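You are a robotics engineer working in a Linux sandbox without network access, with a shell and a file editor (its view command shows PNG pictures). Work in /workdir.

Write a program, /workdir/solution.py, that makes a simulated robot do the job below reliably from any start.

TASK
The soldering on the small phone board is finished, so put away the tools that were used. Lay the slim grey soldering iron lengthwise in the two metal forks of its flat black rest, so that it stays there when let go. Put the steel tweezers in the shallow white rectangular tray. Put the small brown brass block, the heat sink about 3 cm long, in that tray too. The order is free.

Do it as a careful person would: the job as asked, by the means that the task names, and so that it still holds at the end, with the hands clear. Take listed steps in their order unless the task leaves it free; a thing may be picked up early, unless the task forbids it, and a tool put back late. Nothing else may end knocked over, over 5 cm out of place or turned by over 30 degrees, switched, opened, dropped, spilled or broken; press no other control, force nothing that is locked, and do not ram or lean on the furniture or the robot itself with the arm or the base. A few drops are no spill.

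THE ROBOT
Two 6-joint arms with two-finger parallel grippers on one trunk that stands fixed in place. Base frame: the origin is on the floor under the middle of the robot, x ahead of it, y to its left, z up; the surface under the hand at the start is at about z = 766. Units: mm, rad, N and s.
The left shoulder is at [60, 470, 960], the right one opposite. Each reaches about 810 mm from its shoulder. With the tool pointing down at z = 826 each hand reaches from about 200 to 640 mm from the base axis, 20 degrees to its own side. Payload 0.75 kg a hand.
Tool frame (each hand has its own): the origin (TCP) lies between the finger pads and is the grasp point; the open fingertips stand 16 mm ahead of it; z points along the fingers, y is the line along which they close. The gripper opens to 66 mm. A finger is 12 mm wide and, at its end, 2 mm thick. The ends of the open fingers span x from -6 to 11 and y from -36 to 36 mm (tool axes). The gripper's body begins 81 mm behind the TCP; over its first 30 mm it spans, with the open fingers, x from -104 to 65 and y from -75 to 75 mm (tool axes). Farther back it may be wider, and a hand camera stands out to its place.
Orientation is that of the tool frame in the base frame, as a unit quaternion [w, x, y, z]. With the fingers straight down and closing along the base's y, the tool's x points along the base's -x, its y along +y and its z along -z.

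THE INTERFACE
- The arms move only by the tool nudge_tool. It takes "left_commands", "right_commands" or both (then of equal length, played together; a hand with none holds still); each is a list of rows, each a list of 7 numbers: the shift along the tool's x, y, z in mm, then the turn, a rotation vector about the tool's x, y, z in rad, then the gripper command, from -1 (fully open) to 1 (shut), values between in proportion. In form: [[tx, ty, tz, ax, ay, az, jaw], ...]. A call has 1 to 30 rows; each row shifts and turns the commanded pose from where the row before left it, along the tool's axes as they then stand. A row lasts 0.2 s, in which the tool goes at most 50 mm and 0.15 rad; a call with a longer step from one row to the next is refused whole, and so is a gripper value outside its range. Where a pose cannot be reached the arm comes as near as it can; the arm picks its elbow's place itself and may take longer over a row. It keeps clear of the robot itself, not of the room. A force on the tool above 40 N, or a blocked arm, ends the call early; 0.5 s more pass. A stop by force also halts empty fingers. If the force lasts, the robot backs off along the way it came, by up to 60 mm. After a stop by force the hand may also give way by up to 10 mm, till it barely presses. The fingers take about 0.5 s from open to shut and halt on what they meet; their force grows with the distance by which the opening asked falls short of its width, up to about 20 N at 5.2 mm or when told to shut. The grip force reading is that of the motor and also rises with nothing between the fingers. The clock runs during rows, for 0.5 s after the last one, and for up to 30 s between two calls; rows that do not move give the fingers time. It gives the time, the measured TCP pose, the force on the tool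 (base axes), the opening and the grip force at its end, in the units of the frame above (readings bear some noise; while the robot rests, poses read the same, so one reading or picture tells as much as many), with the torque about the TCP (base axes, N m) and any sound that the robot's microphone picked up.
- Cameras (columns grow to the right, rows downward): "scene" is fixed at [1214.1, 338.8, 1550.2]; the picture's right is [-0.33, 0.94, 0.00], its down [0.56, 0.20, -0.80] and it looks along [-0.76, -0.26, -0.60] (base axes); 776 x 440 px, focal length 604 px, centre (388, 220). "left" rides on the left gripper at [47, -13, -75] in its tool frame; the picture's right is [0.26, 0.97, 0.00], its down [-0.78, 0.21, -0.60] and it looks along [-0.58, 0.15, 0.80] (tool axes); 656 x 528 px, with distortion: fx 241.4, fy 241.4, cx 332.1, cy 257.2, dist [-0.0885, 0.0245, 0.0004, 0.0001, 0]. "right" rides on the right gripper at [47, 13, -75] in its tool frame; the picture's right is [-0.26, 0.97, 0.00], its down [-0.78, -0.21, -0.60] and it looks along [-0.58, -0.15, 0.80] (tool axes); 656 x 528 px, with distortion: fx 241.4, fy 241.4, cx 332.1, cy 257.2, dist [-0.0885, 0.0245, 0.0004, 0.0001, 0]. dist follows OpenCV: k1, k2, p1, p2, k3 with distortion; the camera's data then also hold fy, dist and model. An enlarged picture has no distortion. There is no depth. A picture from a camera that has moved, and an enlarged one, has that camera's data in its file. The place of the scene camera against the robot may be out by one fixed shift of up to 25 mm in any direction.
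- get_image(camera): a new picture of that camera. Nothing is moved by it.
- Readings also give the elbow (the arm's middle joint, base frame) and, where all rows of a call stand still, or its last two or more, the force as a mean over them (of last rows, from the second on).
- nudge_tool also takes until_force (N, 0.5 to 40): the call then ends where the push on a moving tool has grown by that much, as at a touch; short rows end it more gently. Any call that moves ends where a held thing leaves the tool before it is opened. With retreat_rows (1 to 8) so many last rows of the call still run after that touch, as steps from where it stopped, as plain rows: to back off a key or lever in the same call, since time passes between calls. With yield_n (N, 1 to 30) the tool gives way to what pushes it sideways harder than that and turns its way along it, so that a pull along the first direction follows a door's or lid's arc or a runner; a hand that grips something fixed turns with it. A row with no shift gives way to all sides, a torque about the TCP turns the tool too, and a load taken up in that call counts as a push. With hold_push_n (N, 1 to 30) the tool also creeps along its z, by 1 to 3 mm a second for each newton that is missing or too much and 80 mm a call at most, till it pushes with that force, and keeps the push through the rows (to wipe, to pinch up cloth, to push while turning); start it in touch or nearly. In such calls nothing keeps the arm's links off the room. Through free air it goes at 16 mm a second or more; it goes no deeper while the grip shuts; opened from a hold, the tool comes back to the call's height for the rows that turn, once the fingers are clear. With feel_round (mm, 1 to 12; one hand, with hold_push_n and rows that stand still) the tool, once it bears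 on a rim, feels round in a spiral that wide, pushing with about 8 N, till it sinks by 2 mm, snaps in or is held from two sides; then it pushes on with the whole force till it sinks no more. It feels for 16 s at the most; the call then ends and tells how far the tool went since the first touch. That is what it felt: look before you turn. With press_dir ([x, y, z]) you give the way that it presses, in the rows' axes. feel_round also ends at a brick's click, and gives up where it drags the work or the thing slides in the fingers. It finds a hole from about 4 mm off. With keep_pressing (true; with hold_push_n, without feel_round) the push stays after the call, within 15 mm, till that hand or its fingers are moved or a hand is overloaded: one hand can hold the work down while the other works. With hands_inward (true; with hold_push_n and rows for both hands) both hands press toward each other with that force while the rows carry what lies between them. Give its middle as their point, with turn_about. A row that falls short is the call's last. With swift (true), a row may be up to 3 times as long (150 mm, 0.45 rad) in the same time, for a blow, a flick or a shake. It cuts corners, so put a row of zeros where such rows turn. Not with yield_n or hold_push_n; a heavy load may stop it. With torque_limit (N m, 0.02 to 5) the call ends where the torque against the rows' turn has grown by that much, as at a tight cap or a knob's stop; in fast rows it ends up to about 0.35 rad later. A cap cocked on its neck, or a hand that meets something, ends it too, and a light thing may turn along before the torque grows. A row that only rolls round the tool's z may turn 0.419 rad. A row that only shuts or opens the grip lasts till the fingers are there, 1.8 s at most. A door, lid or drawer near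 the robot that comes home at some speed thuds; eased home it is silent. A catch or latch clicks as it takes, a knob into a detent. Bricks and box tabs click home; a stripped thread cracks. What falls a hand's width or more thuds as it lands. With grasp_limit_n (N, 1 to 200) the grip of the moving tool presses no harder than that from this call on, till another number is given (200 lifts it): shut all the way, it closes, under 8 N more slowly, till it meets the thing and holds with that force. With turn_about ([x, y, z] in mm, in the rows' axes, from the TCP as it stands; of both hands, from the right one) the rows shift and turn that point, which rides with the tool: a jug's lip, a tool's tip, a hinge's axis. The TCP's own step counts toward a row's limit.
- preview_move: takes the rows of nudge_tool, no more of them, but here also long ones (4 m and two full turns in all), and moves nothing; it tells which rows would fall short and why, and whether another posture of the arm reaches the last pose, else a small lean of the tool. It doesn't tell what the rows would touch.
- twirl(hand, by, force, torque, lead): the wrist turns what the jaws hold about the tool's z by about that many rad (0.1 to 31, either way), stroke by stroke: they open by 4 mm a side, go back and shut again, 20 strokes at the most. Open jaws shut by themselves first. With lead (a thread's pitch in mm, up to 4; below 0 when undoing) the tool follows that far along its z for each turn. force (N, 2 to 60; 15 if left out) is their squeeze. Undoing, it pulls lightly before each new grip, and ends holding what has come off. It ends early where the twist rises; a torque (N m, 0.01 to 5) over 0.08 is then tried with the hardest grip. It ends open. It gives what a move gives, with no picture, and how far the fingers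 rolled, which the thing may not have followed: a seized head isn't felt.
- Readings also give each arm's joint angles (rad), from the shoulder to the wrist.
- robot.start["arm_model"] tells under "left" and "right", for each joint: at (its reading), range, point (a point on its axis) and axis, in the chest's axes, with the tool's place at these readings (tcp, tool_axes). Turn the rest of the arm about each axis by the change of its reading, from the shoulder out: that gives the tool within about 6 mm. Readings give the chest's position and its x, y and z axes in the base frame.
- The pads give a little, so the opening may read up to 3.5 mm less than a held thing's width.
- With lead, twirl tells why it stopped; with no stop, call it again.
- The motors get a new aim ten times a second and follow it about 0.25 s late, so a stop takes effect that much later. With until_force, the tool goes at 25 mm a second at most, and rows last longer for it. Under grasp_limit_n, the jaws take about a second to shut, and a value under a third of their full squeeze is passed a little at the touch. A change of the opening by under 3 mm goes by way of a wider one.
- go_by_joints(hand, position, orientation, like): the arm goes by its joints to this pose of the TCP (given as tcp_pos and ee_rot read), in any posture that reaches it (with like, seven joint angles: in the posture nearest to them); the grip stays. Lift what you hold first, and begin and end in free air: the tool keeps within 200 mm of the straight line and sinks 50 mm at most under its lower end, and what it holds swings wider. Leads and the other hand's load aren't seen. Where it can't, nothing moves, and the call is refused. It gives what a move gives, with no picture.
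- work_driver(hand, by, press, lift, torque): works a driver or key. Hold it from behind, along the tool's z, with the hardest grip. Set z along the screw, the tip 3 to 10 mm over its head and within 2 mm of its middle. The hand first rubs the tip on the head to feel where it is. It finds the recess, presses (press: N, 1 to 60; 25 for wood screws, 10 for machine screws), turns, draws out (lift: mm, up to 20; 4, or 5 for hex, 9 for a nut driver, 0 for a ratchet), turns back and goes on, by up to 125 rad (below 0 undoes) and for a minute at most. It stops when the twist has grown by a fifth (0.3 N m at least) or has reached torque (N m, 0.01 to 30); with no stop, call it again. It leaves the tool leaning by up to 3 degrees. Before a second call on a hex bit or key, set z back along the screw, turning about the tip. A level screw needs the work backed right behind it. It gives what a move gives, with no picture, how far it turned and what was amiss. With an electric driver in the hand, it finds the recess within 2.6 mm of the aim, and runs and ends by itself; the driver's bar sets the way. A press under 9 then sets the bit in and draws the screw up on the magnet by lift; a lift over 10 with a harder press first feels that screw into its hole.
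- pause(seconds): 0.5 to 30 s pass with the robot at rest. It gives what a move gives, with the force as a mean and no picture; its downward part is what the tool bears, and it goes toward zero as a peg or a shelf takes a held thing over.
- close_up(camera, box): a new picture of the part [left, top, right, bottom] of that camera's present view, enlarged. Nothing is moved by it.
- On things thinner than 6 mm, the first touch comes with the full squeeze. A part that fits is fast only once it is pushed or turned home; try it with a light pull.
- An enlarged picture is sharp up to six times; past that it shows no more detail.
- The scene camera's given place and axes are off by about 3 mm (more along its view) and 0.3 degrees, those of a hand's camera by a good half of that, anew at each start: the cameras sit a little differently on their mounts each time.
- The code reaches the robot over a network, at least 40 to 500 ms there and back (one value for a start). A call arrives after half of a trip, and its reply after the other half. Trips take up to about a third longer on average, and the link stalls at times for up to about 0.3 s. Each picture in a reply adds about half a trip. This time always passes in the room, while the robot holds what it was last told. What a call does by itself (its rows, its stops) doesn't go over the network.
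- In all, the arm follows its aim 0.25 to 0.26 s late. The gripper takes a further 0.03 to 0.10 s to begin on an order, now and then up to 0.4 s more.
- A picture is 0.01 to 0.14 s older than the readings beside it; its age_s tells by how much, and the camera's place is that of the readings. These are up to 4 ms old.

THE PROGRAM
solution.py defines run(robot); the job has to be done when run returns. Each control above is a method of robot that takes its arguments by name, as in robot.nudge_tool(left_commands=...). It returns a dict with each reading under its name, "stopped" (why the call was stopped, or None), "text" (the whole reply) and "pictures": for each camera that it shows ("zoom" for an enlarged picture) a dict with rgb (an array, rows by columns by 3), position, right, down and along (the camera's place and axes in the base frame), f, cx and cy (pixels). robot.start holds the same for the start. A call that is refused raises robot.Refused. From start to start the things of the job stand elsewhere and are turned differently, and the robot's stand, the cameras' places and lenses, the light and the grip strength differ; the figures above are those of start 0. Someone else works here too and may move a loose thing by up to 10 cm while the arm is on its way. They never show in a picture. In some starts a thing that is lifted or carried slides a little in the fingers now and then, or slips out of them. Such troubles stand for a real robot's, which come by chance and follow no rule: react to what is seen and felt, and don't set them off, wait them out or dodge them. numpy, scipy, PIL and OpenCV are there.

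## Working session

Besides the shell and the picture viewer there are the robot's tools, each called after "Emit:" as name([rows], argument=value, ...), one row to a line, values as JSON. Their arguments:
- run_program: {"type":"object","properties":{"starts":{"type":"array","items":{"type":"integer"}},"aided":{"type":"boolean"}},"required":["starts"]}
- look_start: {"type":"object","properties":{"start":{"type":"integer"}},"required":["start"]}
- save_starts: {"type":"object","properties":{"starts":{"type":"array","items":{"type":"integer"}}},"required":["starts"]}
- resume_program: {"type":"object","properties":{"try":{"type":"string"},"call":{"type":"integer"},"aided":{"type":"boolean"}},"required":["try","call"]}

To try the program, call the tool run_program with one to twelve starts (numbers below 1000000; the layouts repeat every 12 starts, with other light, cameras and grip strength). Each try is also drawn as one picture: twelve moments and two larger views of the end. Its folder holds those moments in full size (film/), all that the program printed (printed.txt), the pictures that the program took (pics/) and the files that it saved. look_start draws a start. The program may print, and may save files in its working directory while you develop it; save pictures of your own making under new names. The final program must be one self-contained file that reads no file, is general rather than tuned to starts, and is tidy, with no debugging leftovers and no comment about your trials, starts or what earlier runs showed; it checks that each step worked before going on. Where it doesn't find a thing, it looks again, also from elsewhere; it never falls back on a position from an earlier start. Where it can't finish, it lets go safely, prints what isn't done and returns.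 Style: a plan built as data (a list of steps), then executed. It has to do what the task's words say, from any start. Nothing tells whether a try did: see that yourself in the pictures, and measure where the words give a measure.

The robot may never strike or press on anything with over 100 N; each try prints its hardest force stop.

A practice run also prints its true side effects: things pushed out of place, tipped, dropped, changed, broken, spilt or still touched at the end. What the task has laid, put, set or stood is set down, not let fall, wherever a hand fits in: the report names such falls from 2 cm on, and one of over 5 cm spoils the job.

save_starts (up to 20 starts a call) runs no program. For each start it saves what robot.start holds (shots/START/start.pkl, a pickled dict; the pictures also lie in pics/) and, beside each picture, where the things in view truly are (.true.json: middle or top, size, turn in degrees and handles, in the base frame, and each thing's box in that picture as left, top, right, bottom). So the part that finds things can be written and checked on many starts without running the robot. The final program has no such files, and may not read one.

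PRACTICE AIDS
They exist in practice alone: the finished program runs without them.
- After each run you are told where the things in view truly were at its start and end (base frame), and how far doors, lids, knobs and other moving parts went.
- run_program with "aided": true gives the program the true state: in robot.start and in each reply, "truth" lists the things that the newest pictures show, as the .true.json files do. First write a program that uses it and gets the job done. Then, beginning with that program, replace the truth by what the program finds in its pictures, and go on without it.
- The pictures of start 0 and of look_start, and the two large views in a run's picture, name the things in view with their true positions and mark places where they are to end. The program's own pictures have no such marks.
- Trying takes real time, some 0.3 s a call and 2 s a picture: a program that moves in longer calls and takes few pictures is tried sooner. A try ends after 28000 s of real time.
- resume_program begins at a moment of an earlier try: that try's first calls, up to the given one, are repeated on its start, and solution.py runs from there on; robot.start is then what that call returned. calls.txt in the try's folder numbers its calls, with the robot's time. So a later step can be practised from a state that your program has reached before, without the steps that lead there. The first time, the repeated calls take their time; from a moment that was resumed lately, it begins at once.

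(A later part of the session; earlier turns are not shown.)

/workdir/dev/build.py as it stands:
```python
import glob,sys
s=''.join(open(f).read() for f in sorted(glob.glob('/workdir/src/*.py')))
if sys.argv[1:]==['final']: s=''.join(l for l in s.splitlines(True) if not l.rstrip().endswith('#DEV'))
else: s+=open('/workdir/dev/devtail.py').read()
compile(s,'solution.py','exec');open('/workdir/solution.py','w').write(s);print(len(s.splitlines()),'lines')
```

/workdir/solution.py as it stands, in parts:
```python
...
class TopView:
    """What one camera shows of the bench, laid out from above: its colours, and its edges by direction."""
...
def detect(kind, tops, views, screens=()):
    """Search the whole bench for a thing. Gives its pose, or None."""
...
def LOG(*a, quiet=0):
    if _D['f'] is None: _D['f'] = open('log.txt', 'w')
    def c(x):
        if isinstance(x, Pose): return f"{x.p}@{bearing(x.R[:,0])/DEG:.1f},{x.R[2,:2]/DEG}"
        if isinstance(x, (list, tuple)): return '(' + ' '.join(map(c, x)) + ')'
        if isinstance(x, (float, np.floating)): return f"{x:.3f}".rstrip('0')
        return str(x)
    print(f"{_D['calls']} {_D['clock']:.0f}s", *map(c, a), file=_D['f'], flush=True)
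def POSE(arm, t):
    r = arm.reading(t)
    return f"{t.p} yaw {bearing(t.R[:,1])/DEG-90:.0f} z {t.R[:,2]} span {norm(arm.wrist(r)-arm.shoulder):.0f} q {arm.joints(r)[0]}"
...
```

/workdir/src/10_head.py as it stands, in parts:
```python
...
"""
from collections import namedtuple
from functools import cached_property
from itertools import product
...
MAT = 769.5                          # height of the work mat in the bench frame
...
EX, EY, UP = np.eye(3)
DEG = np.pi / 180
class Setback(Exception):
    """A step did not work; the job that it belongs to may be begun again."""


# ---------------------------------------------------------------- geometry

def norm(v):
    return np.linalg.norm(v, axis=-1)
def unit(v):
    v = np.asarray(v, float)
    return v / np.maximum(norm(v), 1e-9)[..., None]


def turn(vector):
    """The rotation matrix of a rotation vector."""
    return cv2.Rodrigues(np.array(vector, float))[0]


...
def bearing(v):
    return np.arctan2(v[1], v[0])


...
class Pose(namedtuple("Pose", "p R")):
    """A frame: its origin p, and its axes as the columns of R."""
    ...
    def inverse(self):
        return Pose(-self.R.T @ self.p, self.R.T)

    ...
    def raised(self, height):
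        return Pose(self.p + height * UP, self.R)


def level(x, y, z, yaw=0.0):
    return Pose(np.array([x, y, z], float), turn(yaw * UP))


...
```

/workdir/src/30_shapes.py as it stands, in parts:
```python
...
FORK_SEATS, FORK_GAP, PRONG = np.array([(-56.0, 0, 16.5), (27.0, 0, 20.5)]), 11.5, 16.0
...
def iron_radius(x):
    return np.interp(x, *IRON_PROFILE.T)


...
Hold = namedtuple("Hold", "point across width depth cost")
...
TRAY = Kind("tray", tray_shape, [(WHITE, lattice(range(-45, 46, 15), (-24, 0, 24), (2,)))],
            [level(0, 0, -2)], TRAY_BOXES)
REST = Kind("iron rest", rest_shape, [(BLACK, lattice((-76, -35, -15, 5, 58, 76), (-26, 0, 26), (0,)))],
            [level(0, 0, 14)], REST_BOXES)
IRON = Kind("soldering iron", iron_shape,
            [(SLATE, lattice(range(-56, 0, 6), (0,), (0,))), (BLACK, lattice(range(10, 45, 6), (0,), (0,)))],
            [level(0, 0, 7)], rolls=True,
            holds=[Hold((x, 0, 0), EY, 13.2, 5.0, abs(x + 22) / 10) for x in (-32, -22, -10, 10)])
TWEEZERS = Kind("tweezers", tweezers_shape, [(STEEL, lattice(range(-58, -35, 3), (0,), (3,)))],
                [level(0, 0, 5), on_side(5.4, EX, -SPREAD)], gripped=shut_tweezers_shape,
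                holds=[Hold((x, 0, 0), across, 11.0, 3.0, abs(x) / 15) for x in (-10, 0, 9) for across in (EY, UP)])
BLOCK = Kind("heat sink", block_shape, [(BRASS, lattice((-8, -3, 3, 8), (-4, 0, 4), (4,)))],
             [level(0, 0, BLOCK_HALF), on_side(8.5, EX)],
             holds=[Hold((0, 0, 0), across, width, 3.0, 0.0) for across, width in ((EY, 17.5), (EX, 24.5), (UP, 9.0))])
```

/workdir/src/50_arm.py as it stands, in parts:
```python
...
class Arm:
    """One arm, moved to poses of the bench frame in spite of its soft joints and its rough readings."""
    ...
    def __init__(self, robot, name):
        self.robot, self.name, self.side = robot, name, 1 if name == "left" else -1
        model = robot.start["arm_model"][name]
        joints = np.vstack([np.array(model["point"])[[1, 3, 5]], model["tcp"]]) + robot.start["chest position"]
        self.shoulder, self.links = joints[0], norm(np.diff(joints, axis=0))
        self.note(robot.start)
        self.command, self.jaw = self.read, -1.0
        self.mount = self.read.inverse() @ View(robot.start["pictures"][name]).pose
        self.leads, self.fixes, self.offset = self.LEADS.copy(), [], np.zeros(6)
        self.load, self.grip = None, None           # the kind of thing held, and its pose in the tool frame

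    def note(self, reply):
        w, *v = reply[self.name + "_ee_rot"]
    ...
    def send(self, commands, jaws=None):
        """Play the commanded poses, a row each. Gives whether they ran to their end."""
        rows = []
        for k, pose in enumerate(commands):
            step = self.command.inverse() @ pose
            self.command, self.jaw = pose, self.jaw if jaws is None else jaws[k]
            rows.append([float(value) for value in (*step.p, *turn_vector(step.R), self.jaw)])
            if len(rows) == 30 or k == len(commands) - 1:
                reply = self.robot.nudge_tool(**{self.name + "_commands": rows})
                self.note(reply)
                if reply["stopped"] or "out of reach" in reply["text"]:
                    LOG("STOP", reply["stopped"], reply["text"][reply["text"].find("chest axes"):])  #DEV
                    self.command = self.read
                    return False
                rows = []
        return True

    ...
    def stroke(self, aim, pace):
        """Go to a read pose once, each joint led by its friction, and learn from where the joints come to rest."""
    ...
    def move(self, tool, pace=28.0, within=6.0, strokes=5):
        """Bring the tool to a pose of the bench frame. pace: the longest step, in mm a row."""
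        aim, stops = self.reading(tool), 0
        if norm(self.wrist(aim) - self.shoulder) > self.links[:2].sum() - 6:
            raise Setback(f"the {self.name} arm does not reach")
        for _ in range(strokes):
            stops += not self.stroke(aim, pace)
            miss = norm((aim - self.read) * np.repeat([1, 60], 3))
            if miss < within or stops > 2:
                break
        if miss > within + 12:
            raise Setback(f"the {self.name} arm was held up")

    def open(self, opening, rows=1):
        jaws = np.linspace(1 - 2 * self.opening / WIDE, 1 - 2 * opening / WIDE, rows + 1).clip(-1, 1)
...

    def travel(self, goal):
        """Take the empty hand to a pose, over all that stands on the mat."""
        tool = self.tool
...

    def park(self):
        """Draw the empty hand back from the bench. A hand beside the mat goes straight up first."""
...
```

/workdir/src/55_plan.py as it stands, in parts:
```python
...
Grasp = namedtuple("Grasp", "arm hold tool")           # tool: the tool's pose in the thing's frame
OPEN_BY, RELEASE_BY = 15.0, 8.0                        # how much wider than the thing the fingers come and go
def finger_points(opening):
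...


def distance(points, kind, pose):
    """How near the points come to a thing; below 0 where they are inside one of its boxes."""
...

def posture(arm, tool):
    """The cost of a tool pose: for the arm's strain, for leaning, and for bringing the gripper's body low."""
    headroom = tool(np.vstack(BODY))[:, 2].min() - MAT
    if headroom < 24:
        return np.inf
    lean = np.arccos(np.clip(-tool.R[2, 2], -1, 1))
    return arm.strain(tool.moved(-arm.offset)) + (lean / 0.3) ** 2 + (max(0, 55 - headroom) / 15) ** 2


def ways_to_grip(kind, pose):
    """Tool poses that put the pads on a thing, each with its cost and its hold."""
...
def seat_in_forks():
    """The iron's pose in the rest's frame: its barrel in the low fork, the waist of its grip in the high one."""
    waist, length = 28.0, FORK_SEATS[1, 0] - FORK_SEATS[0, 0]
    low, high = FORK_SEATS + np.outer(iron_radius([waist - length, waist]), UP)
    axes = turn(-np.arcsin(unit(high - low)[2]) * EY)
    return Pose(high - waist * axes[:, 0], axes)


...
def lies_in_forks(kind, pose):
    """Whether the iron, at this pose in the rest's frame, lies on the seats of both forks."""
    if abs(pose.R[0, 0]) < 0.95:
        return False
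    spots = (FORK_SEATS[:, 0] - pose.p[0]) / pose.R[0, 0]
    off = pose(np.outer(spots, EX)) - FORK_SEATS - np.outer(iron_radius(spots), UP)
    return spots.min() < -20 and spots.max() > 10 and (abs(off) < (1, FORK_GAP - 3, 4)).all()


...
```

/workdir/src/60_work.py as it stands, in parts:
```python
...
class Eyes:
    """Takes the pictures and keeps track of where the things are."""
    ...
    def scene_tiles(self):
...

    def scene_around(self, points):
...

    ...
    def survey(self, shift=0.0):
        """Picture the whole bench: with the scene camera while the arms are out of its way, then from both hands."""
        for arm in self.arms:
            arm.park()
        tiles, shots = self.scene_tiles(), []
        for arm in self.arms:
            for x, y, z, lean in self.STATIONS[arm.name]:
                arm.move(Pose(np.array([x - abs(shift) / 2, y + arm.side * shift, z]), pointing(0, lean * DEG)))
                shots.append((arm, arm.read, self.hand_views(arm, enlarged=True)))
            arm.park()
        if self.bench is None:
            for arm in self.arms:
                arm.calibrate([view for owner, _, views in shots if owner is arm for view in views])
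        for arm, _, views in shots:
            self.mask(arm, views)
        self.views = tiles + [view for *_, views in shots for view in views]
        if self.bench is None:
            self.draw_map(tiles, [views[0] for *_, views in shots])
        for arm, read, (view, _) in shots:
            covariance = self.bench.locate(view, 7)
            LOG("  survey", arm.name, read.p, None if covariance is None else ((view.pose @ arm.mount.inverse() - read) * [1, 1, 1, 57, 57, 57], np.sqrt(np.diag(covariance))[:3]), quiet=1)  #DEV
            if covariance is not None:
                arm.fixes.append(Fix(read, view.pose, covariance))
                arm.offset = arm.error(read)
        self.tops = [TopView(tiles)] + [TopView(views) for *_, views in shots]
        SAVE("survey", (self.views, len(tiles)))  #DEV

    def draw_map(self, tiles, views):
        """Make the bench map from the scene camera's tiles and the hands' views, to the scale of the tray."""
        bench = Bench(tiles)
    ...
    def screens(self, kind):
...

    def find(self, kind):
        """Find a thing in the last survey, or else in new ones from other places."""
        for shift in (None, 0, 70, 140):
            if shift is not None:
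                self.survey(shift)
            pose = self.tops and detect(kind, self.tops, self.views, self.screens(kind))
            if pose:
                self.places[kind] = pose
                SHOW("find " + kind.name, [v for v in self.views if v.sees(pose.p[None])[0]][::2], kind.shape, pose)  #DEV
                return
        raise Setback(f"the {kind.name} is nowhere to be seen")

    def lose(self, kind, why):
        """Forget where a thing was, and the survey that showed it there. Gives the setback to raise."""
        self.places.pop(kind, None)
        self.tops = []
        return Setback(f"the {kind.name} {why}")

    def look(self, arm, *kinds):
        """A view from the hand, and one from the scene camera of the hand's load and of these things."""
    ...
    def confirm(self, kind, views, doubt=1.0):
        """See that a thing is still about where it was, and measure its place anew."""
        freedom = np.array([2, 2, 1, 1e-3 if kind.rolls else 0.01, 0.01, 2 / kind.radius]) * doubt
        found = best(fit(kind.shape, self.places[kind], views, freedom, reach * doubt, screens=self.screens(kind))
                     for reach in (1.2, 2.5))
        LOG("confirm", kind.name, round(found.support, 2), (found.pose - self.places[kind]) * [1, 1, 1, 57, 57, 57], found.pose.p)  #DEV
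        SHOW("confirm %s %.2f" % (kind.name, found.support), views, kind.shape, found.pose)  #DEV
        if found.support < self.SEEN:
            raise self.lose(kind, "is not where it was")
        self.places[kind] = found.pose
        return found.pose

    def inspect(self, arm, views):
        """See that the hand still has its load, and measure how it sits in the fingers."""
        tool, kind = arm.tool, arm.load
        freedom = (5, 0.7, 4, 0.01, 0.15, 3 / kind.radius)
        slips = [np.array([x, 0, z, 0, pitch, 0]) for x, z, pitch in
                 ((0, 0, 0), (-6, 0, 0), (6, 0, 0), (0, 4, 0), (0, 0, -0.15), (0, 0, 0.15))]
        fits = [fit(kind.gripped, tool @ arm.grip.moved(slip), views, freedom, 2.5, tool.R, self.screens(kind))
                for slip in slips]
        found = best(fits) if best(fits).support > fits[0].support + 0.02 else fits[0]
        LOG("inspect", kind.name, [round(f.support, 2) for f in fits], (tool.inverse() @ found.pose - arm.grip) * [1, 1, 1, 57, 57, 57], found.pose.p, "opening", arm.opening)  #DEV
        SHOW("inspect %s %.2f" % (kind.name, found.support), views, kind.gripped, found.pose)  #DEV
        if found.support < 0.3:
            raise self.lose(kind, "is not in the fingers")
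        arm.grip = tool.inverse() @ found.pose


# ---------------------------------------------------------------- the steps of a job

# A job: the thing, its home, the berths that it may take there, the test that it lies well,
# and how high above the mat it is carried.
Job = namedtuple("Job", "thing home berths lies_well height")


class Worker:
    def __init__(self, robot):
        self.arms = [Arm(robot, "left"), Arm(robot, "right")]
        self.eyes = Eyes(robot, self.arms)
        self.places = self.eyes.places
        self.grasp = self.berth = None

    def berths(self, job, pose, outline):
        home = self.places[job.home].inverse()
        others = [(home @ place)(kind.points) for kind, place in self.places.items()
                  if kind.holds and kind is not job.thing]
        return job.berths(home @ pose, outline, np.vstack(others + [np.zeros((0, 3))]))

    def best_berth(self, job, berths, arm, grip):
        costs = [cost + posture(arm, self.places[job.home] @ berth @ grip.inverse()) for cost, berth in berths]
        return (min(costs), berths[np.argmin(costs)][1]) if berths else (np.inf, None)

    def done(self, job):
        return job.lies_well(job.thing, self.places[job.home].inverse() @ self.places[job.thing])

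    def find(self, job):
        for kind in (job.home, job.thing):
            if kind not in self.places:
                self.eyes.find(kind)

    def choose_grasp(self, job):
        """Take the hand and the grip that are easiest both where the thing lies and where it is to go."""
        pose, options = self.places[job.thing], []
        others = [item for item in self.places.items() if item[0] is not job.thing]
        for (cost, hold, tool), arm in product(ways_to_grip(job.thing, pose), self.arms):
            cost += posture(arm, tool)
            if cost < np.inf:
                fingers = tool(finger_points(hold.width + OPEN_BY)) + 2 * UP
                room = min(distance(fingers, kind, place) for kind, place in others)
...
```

View /workdir/view/out.png

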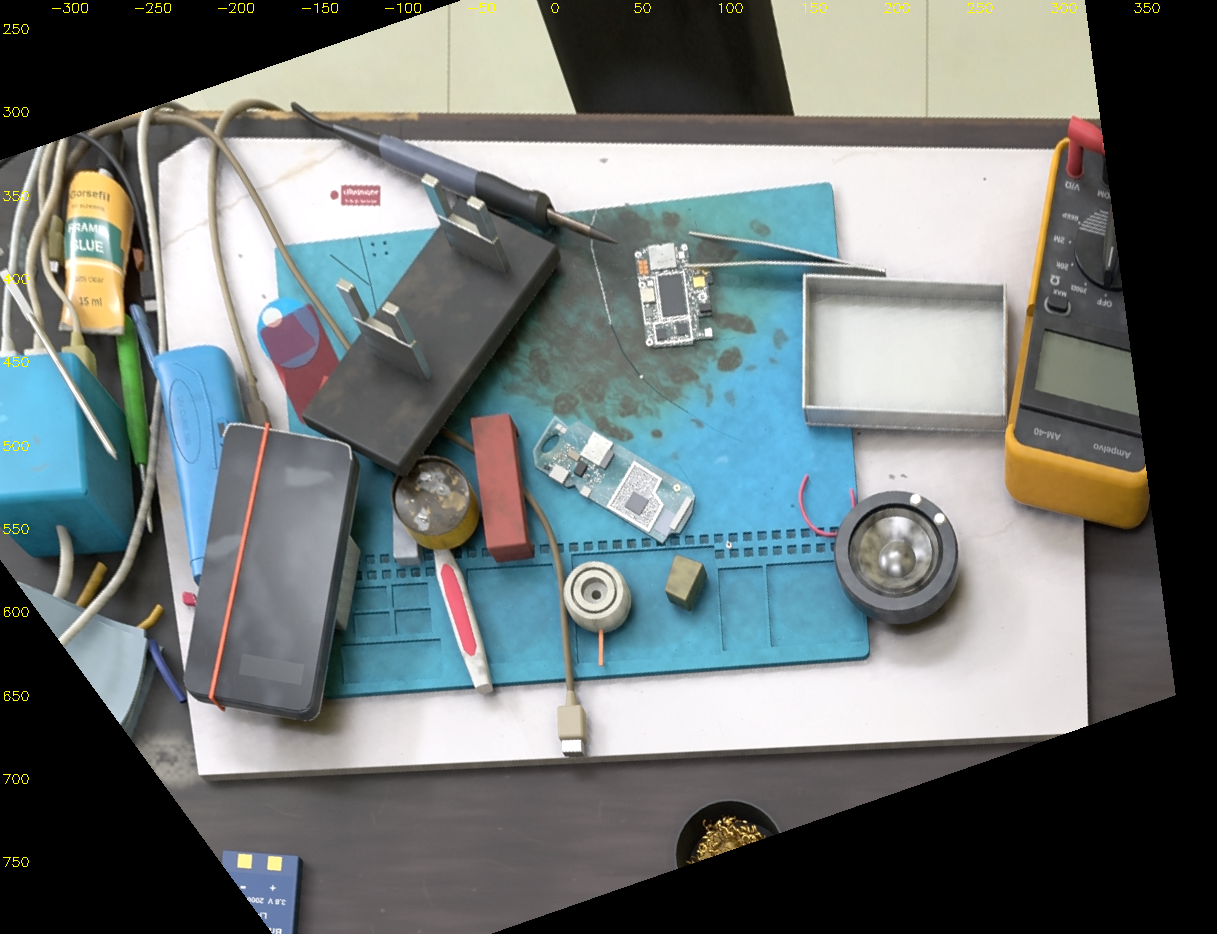

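```bash
cd /workdir && cp -r src dev/src_v1 && python3 - <<'E'
import re
def sub(f,a,b):
    s=open(f).read(); assert s.count(a)==1,(f,a,s.count(a)); open(f,'w').write(s.replace(a,b))
sub('src/10_head.py','from collections import namedtuple\n','from collections import Counter, namedtuple\nfrom contextlib import suppress\n')
sub('src/10_head.py','''may be begun again."""
''','''may be begun again."""


class Moved(Setback):
    """A thing is not where it was last seen."""
''')
sub('src/30_shapes.py','''holds=[Hold((x, 0, 0), EY, 13.2, 5.0, abs(x + 22) / 10) for x in (-32, -22, -10, 10)])''',
'''holds=[Hold((x, 0, 0), EY, 13.2, 5.0, abs(x) / 40) for x in (-47, -14, -4, 20)])''')
sub('src/55_plan.py','''    """The iron's pose in the rest's frame: its barrel in the low fork, the waist of its grip in the high one."""
    waist, length = 28.0, FORK_SEATS[1, 0] - FORK_SEATS[0, 0]
    low, high = FORK_SEATS + np.outer(iron_radius([waist - length, waist]), UP)
    axes = turn(-np.arcsin(unit(high - low)[2]) * EY)
    return Pose(high - waist * axes[:, 0], axes)
''','''    """The iron's pose in the rest's frame: its barrel in the low fork, its steel shaft in the high one."""
    shaft = 56.0
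    return level(*(FORK_SEATS[1] + (-shaft, 0, iron_radius(shaft))))
''')
sub('src/55_plan.py','''    if abs(pose.R[0, 0]) < 0.95:
        return False
    spots = (FORK_SEATS[:, 0] - pose.p[0]) / pose.R[0, 0]
    off = pose(np.outer(spots, EX)) - FORK_SEATS - np.outer(iron_radius(spots), UP)
    return spots.min() < -20 and spots.max() > 10 and (abs(off) < (1, FORK_GAP - 3, 4)).all()
''','''    if pose.R[0, 0] < 0.95 or abs(pose.R[2, 0]) > 2.2 * DEG:
        return False
    spots = (FORK_SEATS[:, 0] - pose.p[0]) / pose.R[0, 0]
    off = pose(np.outer(spots, EX)) - FORK_SEATS - np.outer(iron_radius(spots), UP)
    return 48 < spots[1] < 75 and (abs(off) < (1, FORK_GAP + 1, 4)).all()
''')
sub('src/50_arm.py','''        self.load, self.grip = None, None           # the kind of thing held, and its pose in the tool frame
''','''        self.load, self.grip = None, None           # the kind of thing held, and its pose in the tool frame
        self.gap = 0.0                              # the opening with which it was gripped
''')
sub('src/50_arm.py','''            stops += not self.stroke(aim, pace)
''','''            stops += not self.stroke(aim, pace)
            if self.load and self.opening < self.gap / 2:
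                self.load = None
                raise Setback("it slipped out of the fingers")
''')
s=open('src/60_work.py').read()
s=s[:s.index('# ---------------------------------------------------------------- the steps of a job')]
s+='''# ---------------------------------------------------------------- the steps of a job

# A job: the thing, its home, the berths that it may take there, the test that it lies well,
# and how high above the mat it is carried.
Job = namedtuple("Job", "thing home berths lies_well height")


class Worker:
    """The steps that a job is made of. Each raises a Setback when it sees that it did not work."""

    def __init__(self, robot):
        self.arms = [Arm(robot, "left"), Arm(robot, "right")]
        self.eyes = Eyes(robot, self.arms)
        self.places = self.eyes.places
        self.grasp = self.berth = None
        self.tried = Counter()

    def holds(self, job):
        return any(arm.load is job.thing for arm in self.arms)

    def knows(self, job):
        return job.thing in self.places and job.home in self.places

    def done(self, job):
        return self.knows(job) and job.lies_well(job.thing, self.places[job.home].inverse() @ self.places[job.thing])

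    def berths(self, job, pose, outline):
        home = self.places[job.home].inverse()
        others = [(home @ place)(kind.points) for kind, place in self.places.items()
                  if kind.holds and kind is not job.thing]
        return job.berths(home @ pose, outline, np.vstack(others + [np.zeros((0, 3))]))

    def best_berth(self, job, berths, grasp):
        """The berth that suits this grasp best, with its cost."""
        home, fingers = self.places[job.home], grasp.tool(finger_points(grasp.hold.width + RELEASE_BY))
        least, chosen = np.inf, None
        for cost, berth in berths:
            cost += posture(grasp.arm, home @ berth @ grasp.tool)
            if cost < least:
                cost += crowding(distance((home @ berth)(fingers) + 4 * UP, job.home, home))
            if cost < least:
                least, chosen = cost, berth
        return least, chosen

    def look_round(self, job):
        self.eyes.survey()

    def find(self, job):
        for kind in (job.home, job.thing):
            if kind not in self.places:
                self.eyes.find(kind)

    def choose_grasp(self, job):
        """Take the hand and the grip that are easiest both where the thing lies and where it is to go."""
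        pose, options = self.places[job.thing], []
        others = [item for item in self.places.items() if item[0] is not job.thing]
        for (cost, hold, tool), arm in product(ways_to_grip(job.thing, pose), self.arms):
            cost += posture(arm, tool) + self.tried[job.thing, arm, hold.point, hold.width]
            if cost < np.inf:
                fingers = tool(finger_points(hold.width + OPEN_BY)) + 2 * UP
                cost += crowding(min(distance(fingers, kind, place) for kind, place in others))
                options.append((cost, Grasp(arm, hold, pose.inverse() @ tool)))
        berths = sorted(self.berths(job, pose, job.thing.points), key=lambda berth: berth[0])[:24]
        least, self.grasp = np.inf, None
        for cost, grasp in sorted(options, key=lambda option: option[0]):
            if cost < least:
                cost += self.best_berth(job, berths, grasp)[0]
            if cost < least:
                least, self.grasp = cost, grasp
        if self.grasp is None:
            raise Setback(f"no hand can bring it to the {job.home.name}")
        arm, hold, _ = self.grasp
        self.tried[job.thing, arm, hold.point, hold.width] += 1
        LOG("grasp", self.grasp.arm.name, self.grasp.hold, least, POSE(self.grasp.arm, pose @ self.grasp.tool))  #DEV

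    def approach(self, job):
        """Bring the open fingers down round the thing, by stages, looking again at each."""
        arm, hold, tool = self.grasp
        for other in set(self.arms) - {arm}:
            other.park()
        arm.travel((self.places[job.thing] @ tool).raised(70))
        arm.open(hold.width + OPEN_BY)
        for height, pace, within in ((40, 15, 3.0), (17, 8, 1.2), (4, 5, 1.0)):
            arm.move((self.places[job.thing] @ tool).raised(height), pace, within, strokes=4)
            self.eyes.confirm(job.thing, self.eyes.look(arm, job.thing))
        arm.move(self.places[job.thing] @ tool, 3, 0.8, strokes=3)

    def take(self, job):
        """Shut the fingers, lift the thing a little and see how it is held."""
        arm, hold, _ = self.grasp
        LOG("at grasp", arm.tool - self.places[job.thing] @ self.grasp.tool)  #DEV
        grip = arm.tool.inverse() @ self.places[job.thing]
        arm.open(0, rows=8)
        LOG("closed", arm.opening)  #DEV
        if not 0.5 < arm.opening < hold.width + 5:
            arm.open(hold.width + RELEASE_BY, rows=4)
            raise Setback("the fingers missed it")
        arm.load, arm.grip, arm.gap = job.thing, Pose(grip.p - grip(hold.point) * EY, grip.R), arm.opening
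        arm.move(arm.tool.raised(14), 4, 4.0)
        self.eyes.inspect(arm, self.eyes.look(arm))

    def hover(self, job, *poses):
        """Carry the thing, at its height, over each of these poses in turn."""
        arm = self.grasp.arm
        for pose in (arm.tool @ arm.grip, *poses):
            arm.move(pose.raised(max(0, MAT + job.height - pose.p[2])) @ arm.grip.inverse(), 16, 4.0)

    def follow(self, job):
        """Draw back with the thing in the hand, and look for where its home has gone."""
        self.hover(job, self.places[job.thing])
        self.eyes.find_from(self.grasp.arm, job.home)

    def carry(self, job):
        """Choose the berth for the thing as it is held, and bring it over that."""
        arm, hold, _ = self.grasp
        fingers = arm.grip.inverse()(finger_points(hold.width + RELEASE_BY))
        berths = self.berths(job, arm.tool @ arm.grip, np.vstack([job.thing.points, fingers]))
        cost, self.berth = self.best_berth(job, berths, Grasp(arm, hold, arm.grip.inverse()))
        if cost == np.inf:
            raise Setback("there is no room for it, held as it is")
        LOG("berth", cost, self.berth.p, bearing(self.berth.R[:, 0]) / DEG, POSE(arm, self.places[job.home] @ self.berth @ arm.grip.inverse()))  #DEV
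        self.hover(job, self.places[job.home] @ self.berth)

    def set_down(self, job):
        """Lower the thing into its berth by stages, looking before each at its home and at how it is held."""
        arm = self.grasp.arm
        for height, pace, strokes in ((20 if job.thing.rolls else 14, 6, 4), (4, 4, 3), (0, 3, 3)):
            views = self.eyes.look(arm, job.home)
            self.eyes.inspect(arm, views)
            goal = self.eyes.confirm(job.home, views) @ self.berth
            arm.move(goal.raised(height) @ arm.grip.inverse(), pace, 1.1, strokes)
        LOG("at berth", arm.tool @ arm.grip - goal)  #DEV

    def let_go(self, job):
        arm, hold, _ = self.grasp
        self.places[job.thing], arm.load = arm.tool @ arm.grip, None
        arm.open(hold.width + RELEASE_BY, rows=8)
        arm.move(arm.tool.raised(40), 7, 5.0)

    def put_back(self, job):
        """Set the thing down where it was taken from."""
        arm, place = self.grasp.arm, self.places[job.thing]
        with suppress(Setback):
            self.hover(job, place)
        with suppress(Setback):
            for height, pace in ((5, 6), (0, 3)):
                if arm.load:
                    arm.move(place.raised(height) @ arm.grip.inverse(), pace, 1.5, strokes=3)
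        if arm.load:
            self.let_go(job)

    def check(self, job):
        """See that the thing has stayed in its home."""
        self.judge(job, self.eyes.look(self.grasp.arm, job.home, job.thing))

    def review(self, job):
        """See, with the hands clear, that the thing is still in its home."""
        for arm in self.arms:
            arm.park()
        self.judge(job, [self.eyes.scene_around(self.places[job.home](job.home.points * 1.2))])

    def judge(self, job, views):
        self.eyes.confirm(job.home, views)
        self.eyes.confirm(job.thing, views, doubt=2.0)
        LOG("check", self.done(job), self.places[job.home].inverse() @ self.places[job.thing])  #DEV
        if not self.done(job):
            raise Setback(f"it does not lie well in the {job.home.name}")


# ---------------------------------------------------------------- the plan

JOBS = [Job(IRON, REST, berths_in_forks, lies_in_forks, 70),
        Job(TWEEZERS, TRAY, berths_in_tray, lies_in_tray, 30),
        Job(BLOCK, TRAY, berths_in_tray, lies_in_tray, 38)]
FETCH = [Worker.choose_grasp, Worker.approach, Worker.take]
PLACE = [Worker.carry, Worker.set_down, Worker.let_go, Worker.check]
PATIENCE = 5                                            # setbacks after which a job is given up


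def steps(jobs, actions):
    return [(action, job) for job in jobs for action in actions]


def make_plan(worker, jobs, setback):
    """The steps to take next, as a list of (action, job); none when the work is over."""
    held = [job for job in JOBS if worker.holds(job)]
    if held and held[0] in jobs and isinstance(setback, Moved):
        return steps(held, [Worker.follow, *PLACE, Worker.review])
    if setback or not all(map(worker.knows, jobs)):
        return steps(held, [Worker.put_back]) + steps(jobs[:1], [Worker.look_round]) + steps(jobs, [Worker.find])
    pending = [job for job in jobs if not worker.done(job)]
    return pending and steps(pending, FETCH + PLACE) + steps(jobs, [Worker.review])


def execute(worker, plan, setbacks):
    """Take the plan's steps. Gives the setback that ended it early, if any."""
    for action, job in plan:
        try:
            LOG("STEP", action.__name__, job.thing.name)  #DEV
            action(worker, job)
        except Setback as setback:
            print(f"Setback with the {job.thing.name}, at {action.__name__}: {setback}")
            LOG("SETBACK", str(setback))  #DEV
            setbacks[job] += 1
            return setback
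    return None


def run(robot):
    worker, setbacks, setback = Worker(robot), Counter(), None
    while plan := make_plan(worker, [job for job in JOBS if setbacks[job] < PATIENCE], setback):
        setback = execute(worker, plan, setbacks)
    for arm in worker.arms:
        with suppress(Setback):
            arm.park()
    for job in JOBS:
        print("Done:" if worker.done(job) else "NOT done:", f"the {job.thing.name} into the {job.home.name}")
'''
open('src/60_work.py','w').write(s)
sub('src/55_plan.py','''def posture(arm, tool):''','''def crowding(room):
    """The cost of leaving the fingers only so much room."""
    return 0.3 * max(0, 6 - room) ** 2 if room > -0.5 else np.inf


def posture(arm, tool):''')
sub('src/60_work.py','''        self.tops = [TopView(tiles)] + [TopView(views) for *_, views in shots]
''','''        self.tops = [TopView(tiles)] + [TopView(views) for *_, views in shots]
        for kind in list(self.places):
            with suppress(Moved):
                self.confirm(kind, self.views, doubt=2.0)
''')
sub('src/60_work.py','''        for shift in (None, 0, 70, 140):
            if shift is not None:
                self.survey(shift)
            pose = self.tops and detect(kind, self.tops, self.views, self.screens(kind))
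''','''        for shift in (0, 70, 140):
            if shift:
                self.survey(shift)
            pose = detect(kind, self.tops, self.views, self.screens(kind))
''')
sub('src/60_work.py','''    def lose(self, kind, why):
        """Forget where a thing was, and the survey that showed it there. Gives the setback to raise."""
        self.places.pop(kind, None)
        self.tops = []
        return Setback(f"the {kind.name} {why}")
''','''    def find_from(self, arm, kind):
        """Find a thing with the scene camera and this hand's, without moving the hand."""
        tiles, views = self.scene_tiles(), self.look(arm)[:1]
        pose = detect(kind, [TopView(tiles), TopView(views)], tiles + views)
        if not pose:
            raise Setback(f"the {kind.name} is not to be seen from here")
        self.places[kind] = pose
''')
sub('src/60_work.py','''            raise self.lose(kind, "is not where it was")
''','''            del self.places[kind]
            raise Moved(f"the {kind.name} is not where it was")
''')
sub('src/60_work.py','''            raise self.lose(kind, "is not in the fingers")
''','''            raise Setback("it is not to be seen in the fingers")
''')
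sub('src/50_arm.py','''                reply = self.robot.nudge_tool(**{self.name + "_commands": rows})
''','''                try:
                    reply = self.robot.nudge_tool(**{self.name + "_commands": rows})
                except self.robot.Refused as refusal:
                    self.command, self.jaw = before
                    raise Setback(str(refusal)) from refusal
                before = self.command, self.jaw
''')
sub('src/50_arm.py','''        rows = []
        for k, pose in enumerate(commands):''','''        rows, before = [], (self.command, self.jaw)
        for k, pose in enumerate(commands):''')
E
python3 dev/build.py; python3 -m pyflakes solution.py 2>/dev/null | head; python3 --version
```

```text
1404 lines
Python 3.13.15
```

Emit:
run_program(starts=[3,5,6,11], aided=true)

```text
start 3: the program ran to its end; ended at 596 s after 283 calls; force stops 0; side effects: iron on the floor; iron rest on the floor; cable b on the floor; iron rest was pushed out of place; cable b was pushed out of place; cable b c is still touched; picture: runs/007_start3/film.png
truly, at the start (base frame, mm): soldering iron middle [366.0, -87.0, 776.0], turned -23.0 degrees; iron rest top [447.0, -102.0, 804.0], turned 153.0 degrees; steel tweezers middle [411.0, 99.0, 775.0], turned 173.0 degrees; parts tray top [460.0, 170.0, 770.0], turned -92.0 degrees; brass heat sink middle [610.0, 57.0, 774.0], turned 83.0 degrees; tweezer leaf middle [402.0, 101.0, 775.0], turned to -0.0 degrees (shut 0.0, open 10.0); hot air wand middle [382.0, 331.0, 902.0], turned -96.0 degrees; red test plug middle [380.0, 282.0, 811.0], turned -99.0 degrees; parts tray middle [460.0, 170.0, 774.0], turned -90.0 degrees; meter max button middle [458.0, 262.0, 802.0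], slid to -0.0 (shut 0.0, open 2.0); black test plug middle [371.0, 292.0, 805.0], turned -99.0 degrees; phone main board middle [422.0, 33.0, 771.0], turned -83.0 degrees; sim holder middle [400.0, 24.0, 772.0], turned -83.0 degrees; meter range dial middle [424.0, 293.0, 802.0], turned to -0.0 degrees (shut -120.0, open 120.0); shield can middle [424.0, 16.0, 772.0], turned -83.0 degrees; multimeter middle [457.0, 286.0, 781.0], turned -99.0 degrees
truly, at the end (base frame, mm): soldering iron middle [172.0, 185.0, 8.0], turned -153.0 degrees; steel tweezers middle [468.0, 170.0, 775.0], turned 150.0 degrees; parts tray top [463.0, 169.0, 770.0], turned -92.0 degrees; brass heat sink middle [605.0, 27.0, 774.0], turned 82.0 degrees; tiny screw middle [572.0, 64.0, 771.0], turned -90.0 degrees; desoldering braid reel middle [618.0, -12.0, 775.0], turned -90.0 degrees; wire offcut middle [548.0, 123.0, 771.0], turned -90.0 degrees; keypad phone board middle [533.0, -4.0, 771.0], turned -30.0 degrees; brown usb plug middle [680.0, -29.0, 770.0], turned -87.0 degrees; speaker driver middle [589.0, 167.0, 778.0], turned -90.0 degrees; soldering mat middle [515.0, -28.0, 768.0], turned -83.0 degrees; red rubbing stone middle [544.0, -67.0, 776.0], turned -81.0 degrees; brass wool middle [765.0, 70.0, 776.0], turned -90.0 degrees; tip cleaner cup middle [765.0, 70.0, 772.0], turned -90.0 degrees; flux tin middle [560.0, -100.0, 781.0], turned -96.0 degrees; cleaning toothbrush middle [586.0, -105.0, 777.0], turned -72.0 degrees
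truly, parts that move: tweezer leaf turns from 0 (shut) to 10 (open) degrees: -0 at the start, -0 to 10.5 on the way, -0 at the end; meter max button slides from 0 (shut) to 2 (open) mm: -0 at the start, -0 to -0 on the way, -0 at the end; meter range dial turns from -120 (shut) to 120 (open) degrees: -0 at the start, -0 to -0 on the way, -0 at the end; iron temperature knob turns from -120 (shut) to 120 (open) degrees: 0 at the start, 0 to 0 on the way, 0 at the end; air flow knob turns from -120 (shut) to 120 (open) degrees: -120 at the start, -120 to -120 on the way, -120 at the end; meter hold button slides from 0 (shut) to 2 (open) mm: -0 at the start, -0 to -0 on the way, -0 at the end; uv torch button slides from 0 (shut) to 2 (open) mm: -0 at the start, -0 to -0 on the way, -0 at the end
Setback with the soldering iron, at set_down: the iron rest is not where it was
Setback with the soldering iron, at follow: the iron rest is not to be seen from here
Setback with the soldering iron, at set_down: the iron rest is not where it was
Setback with the soldering iron, at follow: the iron rest is not to be seen from here
Setback with the soldering iron, at check: the iron rest is not where it was
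Setback with the heat sink, at approach: the heat sink is not where it was
Setback with the tweezers, at look_round: the left arm does not reach
Setback with the tweezers, at look_round: the left arm does not reach
Setback with the tweezers, at look_round: the left arm does not reach
Setback with the tweezers, at look_round: the left arm does not reach
Setback with the tweezers, at look_round: the left arm does not reach
Setback with the heat sink, at look_round: the left arm does not reach
Setback with the heat sink, at look_round: the left arm does not reach
Setback with the heat sink, at look_round: the left arm does not reach
Setback with the heat sink, at look_round: the left arm does not reach
NOT done: the soldering iron into the iron rest
Done: the tweezers into the tray
NOT done: the heat sink into the tray

start 5: the program ran to its end; ended at 419 s after 215 calls; force stops 0; side effects: none; picture: runs/007_start5/film.png
truly, at the start (base frame, mm): soldering iron middle [364.0, -36.0, 776.0], turned -25.0 degrees; iron rest top [445.0, -53.0, 803.0], turned 148.0 degrees; steel tweezers middle [411.0, 149.0, 775.0], turned 172.0 degrees; parts tray top [460.0, 220.0, 770.0], turned -92.0 degrees; brass heat sink middle [519.0, 127.0, 774.0], turned -51.0 degrees; hot air wand middle [382.0, 381.0, 902.0], turned -96.0 degrees; meter max button middle [458.0, 312.0, 802.0], slid to -0.0 (shut 0.0, open 2.0); meter hold button middle [466.0, 363.0, 798.0], slid to -0.0 (shut 0.0, open 2.0); meter range dial middle [424.0, 343.0, 802.0], turned to -0.0 degrees (shut -120.0, open 120.0); red test plug middle [380.0, 332.0, 811.0], turned -99.0 degrees; multimeter middle [457.0, 336.0, 781.0], turned -99.0 degrees; black test plug middle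 [371.0, 342.0, 805.0], turned -99.0 degrees; iron temperature knob middle [351.0, 463.0, 849.0], turned to 0.0 degrees (shut -120.0, open 120.0); rework station middle [470.0, 480.0, 851.0], turned -85.0 degrees; parts tray middle [460.0, 220.0, 774.0], turned -90.0 degrees; needle pick middle [559.0, 398.0, 764.0], turned 96.0 degrees
truly, at the end (base frame, mm): soldering iron middle [431.0, -42.0, 806.0], turned -121.0 degrees; iron rest top [445.0, -54.0, 802.0], turned 148.0 degrees; steel tweezers middle [473.0, 220.0, 775.0], turned 151.0 degrees; parts tray top [464.0, 219.0, 770.0], turned -94.0 degrees; brass heat sink middle [450.0, 248.0, 774.0], turned -32.0 degrees; hot air wand middle [382.0, 381.0, 902.0], turned -96.0 degrees; red test plug middle [380.0, 332.0, 811.0], turned -99.0 degrees; black test plug middle [371.0, 342.0, 805.0], turned -99.0 degrees; glue cap middle [334.0, -259.0, 767.0], turned -93.0 degrees; glue tube middle [392.0, -262.0, 775.0], turned -93.0 degrees; cable tag middle [395.0, -245.0, 762.0], turned -90.0 degrees; meter range dial middle [424.0, 343.0, 802.0], turned to -0.0 degrees (shut -120.0, open 120.0); gold usb-c plug middle [388.0, -297.0, 763.0], turned -96.0 degrees; black usb-c plug middle [411.0, -238.0, 763.0], turned -86.0 degrees; charging port board middle [392.0, -318.0, 760.0], turned -90.0 degrees; meter max button middle [458.0, 312.0, 802.0], slid to -0.0 (shut 0.0, open 2.0)
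truly, parts that move: meter max button slides from 0 (shut) to 2 (open) mm: -0 at the start, -0 to -0 on the way, -0 at the end; meter hold button slides from 0 (shut) to 2 (open) mm: -0 at the start, -0 to -0 on the way, -0 at the end; meter range dial turns from -120 (shut) to 120 (open) degrees: -0 at the start, -0 to -0 on the way, -0 at the end; iron temperature knob turns from -120 (shut) to 120 (open) degrees: 0 at the start, 0 to 0 on the way, 0 at the end; tweezer leaf turns from 0 (shut) to 10 (open) degrees: -0 at the start, -0 to 10.5 on the way, -0 at the end; uv torch button slides from 0 (shut) to 2 (open) mm: -0 at the start, -0 to -0 on the way, -0 at the end
Setback with the heat sink, at approach: the heat sink is not where it was
Setback with the heat sink, at check: it does not lie well in the tray
Done: the soldering iron into the iron rest
Done: the tweezers into the tray
Done: the heat sink into the tray

start 6: the program ran to its end; ended at 467 s after 265 calls; force stops 0; side effects: none; picture: runs/007_start6/film.png
truly, at the start (base frame, mm): soldering iron middle [416.0, -37.0, 776.0], turned -23.0 degrees; iron rest top [497.0, -49.0, 804.0], turned 153.0 degrees; steel tweezers middle [461.0, 148.0, 775.0], turned 173.0 degrees; parts tray top [510.0, 220.0, 770.0], turned -92.0 degrees; brass heat sink middle [674.0, 128.0, 774.0], turned -158.0 degrees; hot air wand middle [432.0, 381.0, 902.0], turned -96.0 degrees; red test plug middle [431.0, 332.0, 811.0], turned -99.0 degrees; black test plug middle [421.0, 342.0, 805.0], turned -99.0 degrees; tweezer leaf middle [452.0, 150.0, 775.0], turned to -0.0 degrees (shut 0.0, open 10.0); meter range dial middle [474.0, 343.0, 802.0], turned to -0.0 degrees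 (shut -120.0, open 120.0); iron rest middle [509.0, -55.0, 801.0], turned -117.0 degrees; meter max button middle [508.0, 312.0, 802.0], slid to -0.0 (shut 0.0, open 2.0); dirty usb cable middle [504.0, -117.0, 771.0]; parts tray middle [510.0, 220.0, 774.0], turned -90.0 degrees; round opening pick middle [495.0, -150.0, 770.0], turned -90.0 degrees; sim holder middle [450.0, 74.0, 772.0], turned -83.0 degrees
truly, at the end (base frame, mm): soldering iron middle [481.0, -41.0, 807.0], turned -110.0 degrees; iron rest top [497.0, -49.0, 804.0], turned 153.0 degrees; steel tweezers middle [520.0, 228.0, 775.0], turned 150.0 degrees; parts tray top [508.0, 225.0, 770.0], turned -93.0 degrees; brass heat sink middle [497.0, 254.0, 774.0], turned 178.0 degrees; hot air wand middle [432.0, 381.0, 902.0], turned -96.0 degrees; red test plug middle [431.0, 332.0, 811.0], turned -99.0 degrees; glue cap middle [384.0, -259.0, 767.0], turned -93.0 degrees; glue tube middle [442.0, -262.0, 775.0], turned -93.0 degrees; meter range dial middle [474.0, 343.0, 802.0], turned to -0.0 degrees (shut -120.0, open 120.0); gold usb-c plug middle [438.0, -297.0, 763.0], turned -96.0 degrees; black usb-c plug middle [461.0, -238.0, 763.0], turned -86.0 degrees; charging port board middle [442.0, -318.0, 760.0], turned -90.0 degrees; meter max button middle [508.0, 312.0, 802.0], slid to -0.0 (shut 0.0, open 2.0); blue bit holder middle [496.0, -239.0, 763.0], turned -71.0 degrees; tweezer leaf middle [512.0, 233.0, 775.0], turned to -0.0 degrees (shut 0.0, open 10.0)
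truly, parts that move: tweezer leaf turns from 0 (shut) to 10 (open) degrees: -0 at the start, -0 to 10.5 on the way, -0 at the end; meter range dial turns from -120 (shut) to 120 (open) degrees: -0 at the start, -0 to -0 on the way, -0 at the end; meter max button slides from 0 (shut) to 2 (open) mm: -0 at the start, -0 to -0 on the way, -0 at the end; iron temperature knob turns from -120 (shut) to 120 (open) degrees: 0 at the start, 0 to 0 on the way, 0 at the end; uv torch button slides from 0 (shut) to 2 (open) mm: -0 at the start, -0 to -0 on the way, -0 at the end; meter hold button slides from 0 (shut) to 2 (open) mm: -0 at the start, -0 to -0 on the way, -0 at the end
Setback with the heat sink, at approach: the heat sink is not where it was
Setback with the tweezers, at review: it does not lie well in the tray
Done: the soldering iron into the iron rest
Done: the tweezers into the tray
Done: the heat sink into the tray

start 11: the program ran to its end; ended at 345 s after 164 calls; force stops 0; side effects: none; picture: runs/007_start11/film.png
truly, at the start (base frame, mm): soldering iron middle [412.0, 15.0, 776.0], turned -27.0 degrees; iron rest top [496.0, -4.0, 803.0], turned 150.0 degrees; steel tweezers middle [461.0, 198.0, 775.0], turned 173.0 degrees; parts tray top [510.0, 270.0, 770.0], turned -92.0 degrees; brass heat sink middle [600.0, 178.0, 774.0], turned 147.0 degrees; hot air wand middle [432.0, 431.0, 902.0], turned -96.0 degrees; red test plug middle [431.0, 382.0, 811.0], turned -99.0 degrees; black test plug middle [421.0, 392.0, 805.0], turned -99.0 degrees; meter range dial middle [474.0, 393.0, 802.0], turned to -0.0 degrees (shut -120.0, open 120.0); meter max button middle [508.0, 362.0, 802.0], slid to -0.0 (shut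 0.0, open 2.0); meter hold button middle [516.0, 413.0, 798.0], slid to -0.0 (shut 0.0, open 2.0); iron temperature knob middle [401.0, 512.0, 849.0], turned to 0.0 degrees (shut -120.0, open 120.0); multimeter middle [507.0, 386.0, 781.0], turned -99.0 degrees; parts tray middle [510.0, 270.0, 774.0], turned -90.0 degrees; iron switch middle [404.0, 511.0, 801.0], slid to -0.0 (shut 0.0, open 12.0); tweezer leaf middle [452.0, 200.0, 775.0], turned to -0.0 degrees (shut 0.0, open 10.0)
truly, at the end (base frame, mm): soldering iron middle [480.0, 7.0, 807.0], turned -113.0 degrees; iron rest top [496.0, -2.0, 803.0], turned 150.0 degrees; steel tweezers middle [517.0, 269.0, 775.0], turned 152.0 degrees; parts tray top [510.0, 270.0, 770.0], turned -92.0 degrees; brass heat sink middle [497.0, 303.0, 774.0], turned -174.0 degrees; hot air wand middle [432.0, 431.0, 902.0], turned -96.0 degrees; glue cap middle [384.0, -209.0, 767.0], turned -93.0 degrees; red test plug middle [431.0, 382.0, 811.0], turned -99.0 degrees; black test plug middle [421.0, 392.0, 805.0], turned -99.0 degrees; glue tube middle [442.0, -212.0, 775.0], turned -93.0 degrees; gold usb-c plug middle [438.0, -247.0, 763.0], turned -96.0 degrees; cable tag middle [445.0, -195.0, 762.0], turned -90.0 degrees; charging port board middle [442.0, -268.0, 760.0], turned -90.0 degrees; black usb-c plug middle [461.0, -188.0, 763.0], turned -86.0 degrees; sim holder middle [450.0, 124.0, 772.0], turned -83.0 degrees; meter range dial middle [474.0, 393.0, 802.0], turned to -0.0 degrees (shut -120.0, open 120.0)
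truly, parts that move: meter range dial turns from -120 (shut) to 120 (open) degrees: -0 at the start, -0 to -0 on the way, -0 at the end; meter max button slides from 0 (shut) to 2 (open) mm: -0 at the start, -0 to -0 on the way, -0 at the end; meter hold button slides from 0 (shut) to 2 (open) mm: -0 at the start, -0 to -0 on the way, -0 at the end; iron temperature knob turns from -120 (shut) to 120 (open) degrees: 0 at the start, 0 to 0 on the way, 0 at the end; iron switch slides from 0 (shut) to 12 (open) mm: -0 at the start, -0 to -0 on the way, -0 at the end; tweezer leaf turns from 0 (shut) to 10 (open) degrees: -0 at the start, -0 to 10.5 on the way, -0 at the end; uv torch button slides from 0 (shut) to 2 (open) mm: -0 at the start, -0 to -0 on the way, -0 at the end
Done: the soldering iron into the iron rest
Done: the tweezers into the tray
Done: the heat sink into the tray
```

View /workdir/runs/007_start3/film.png

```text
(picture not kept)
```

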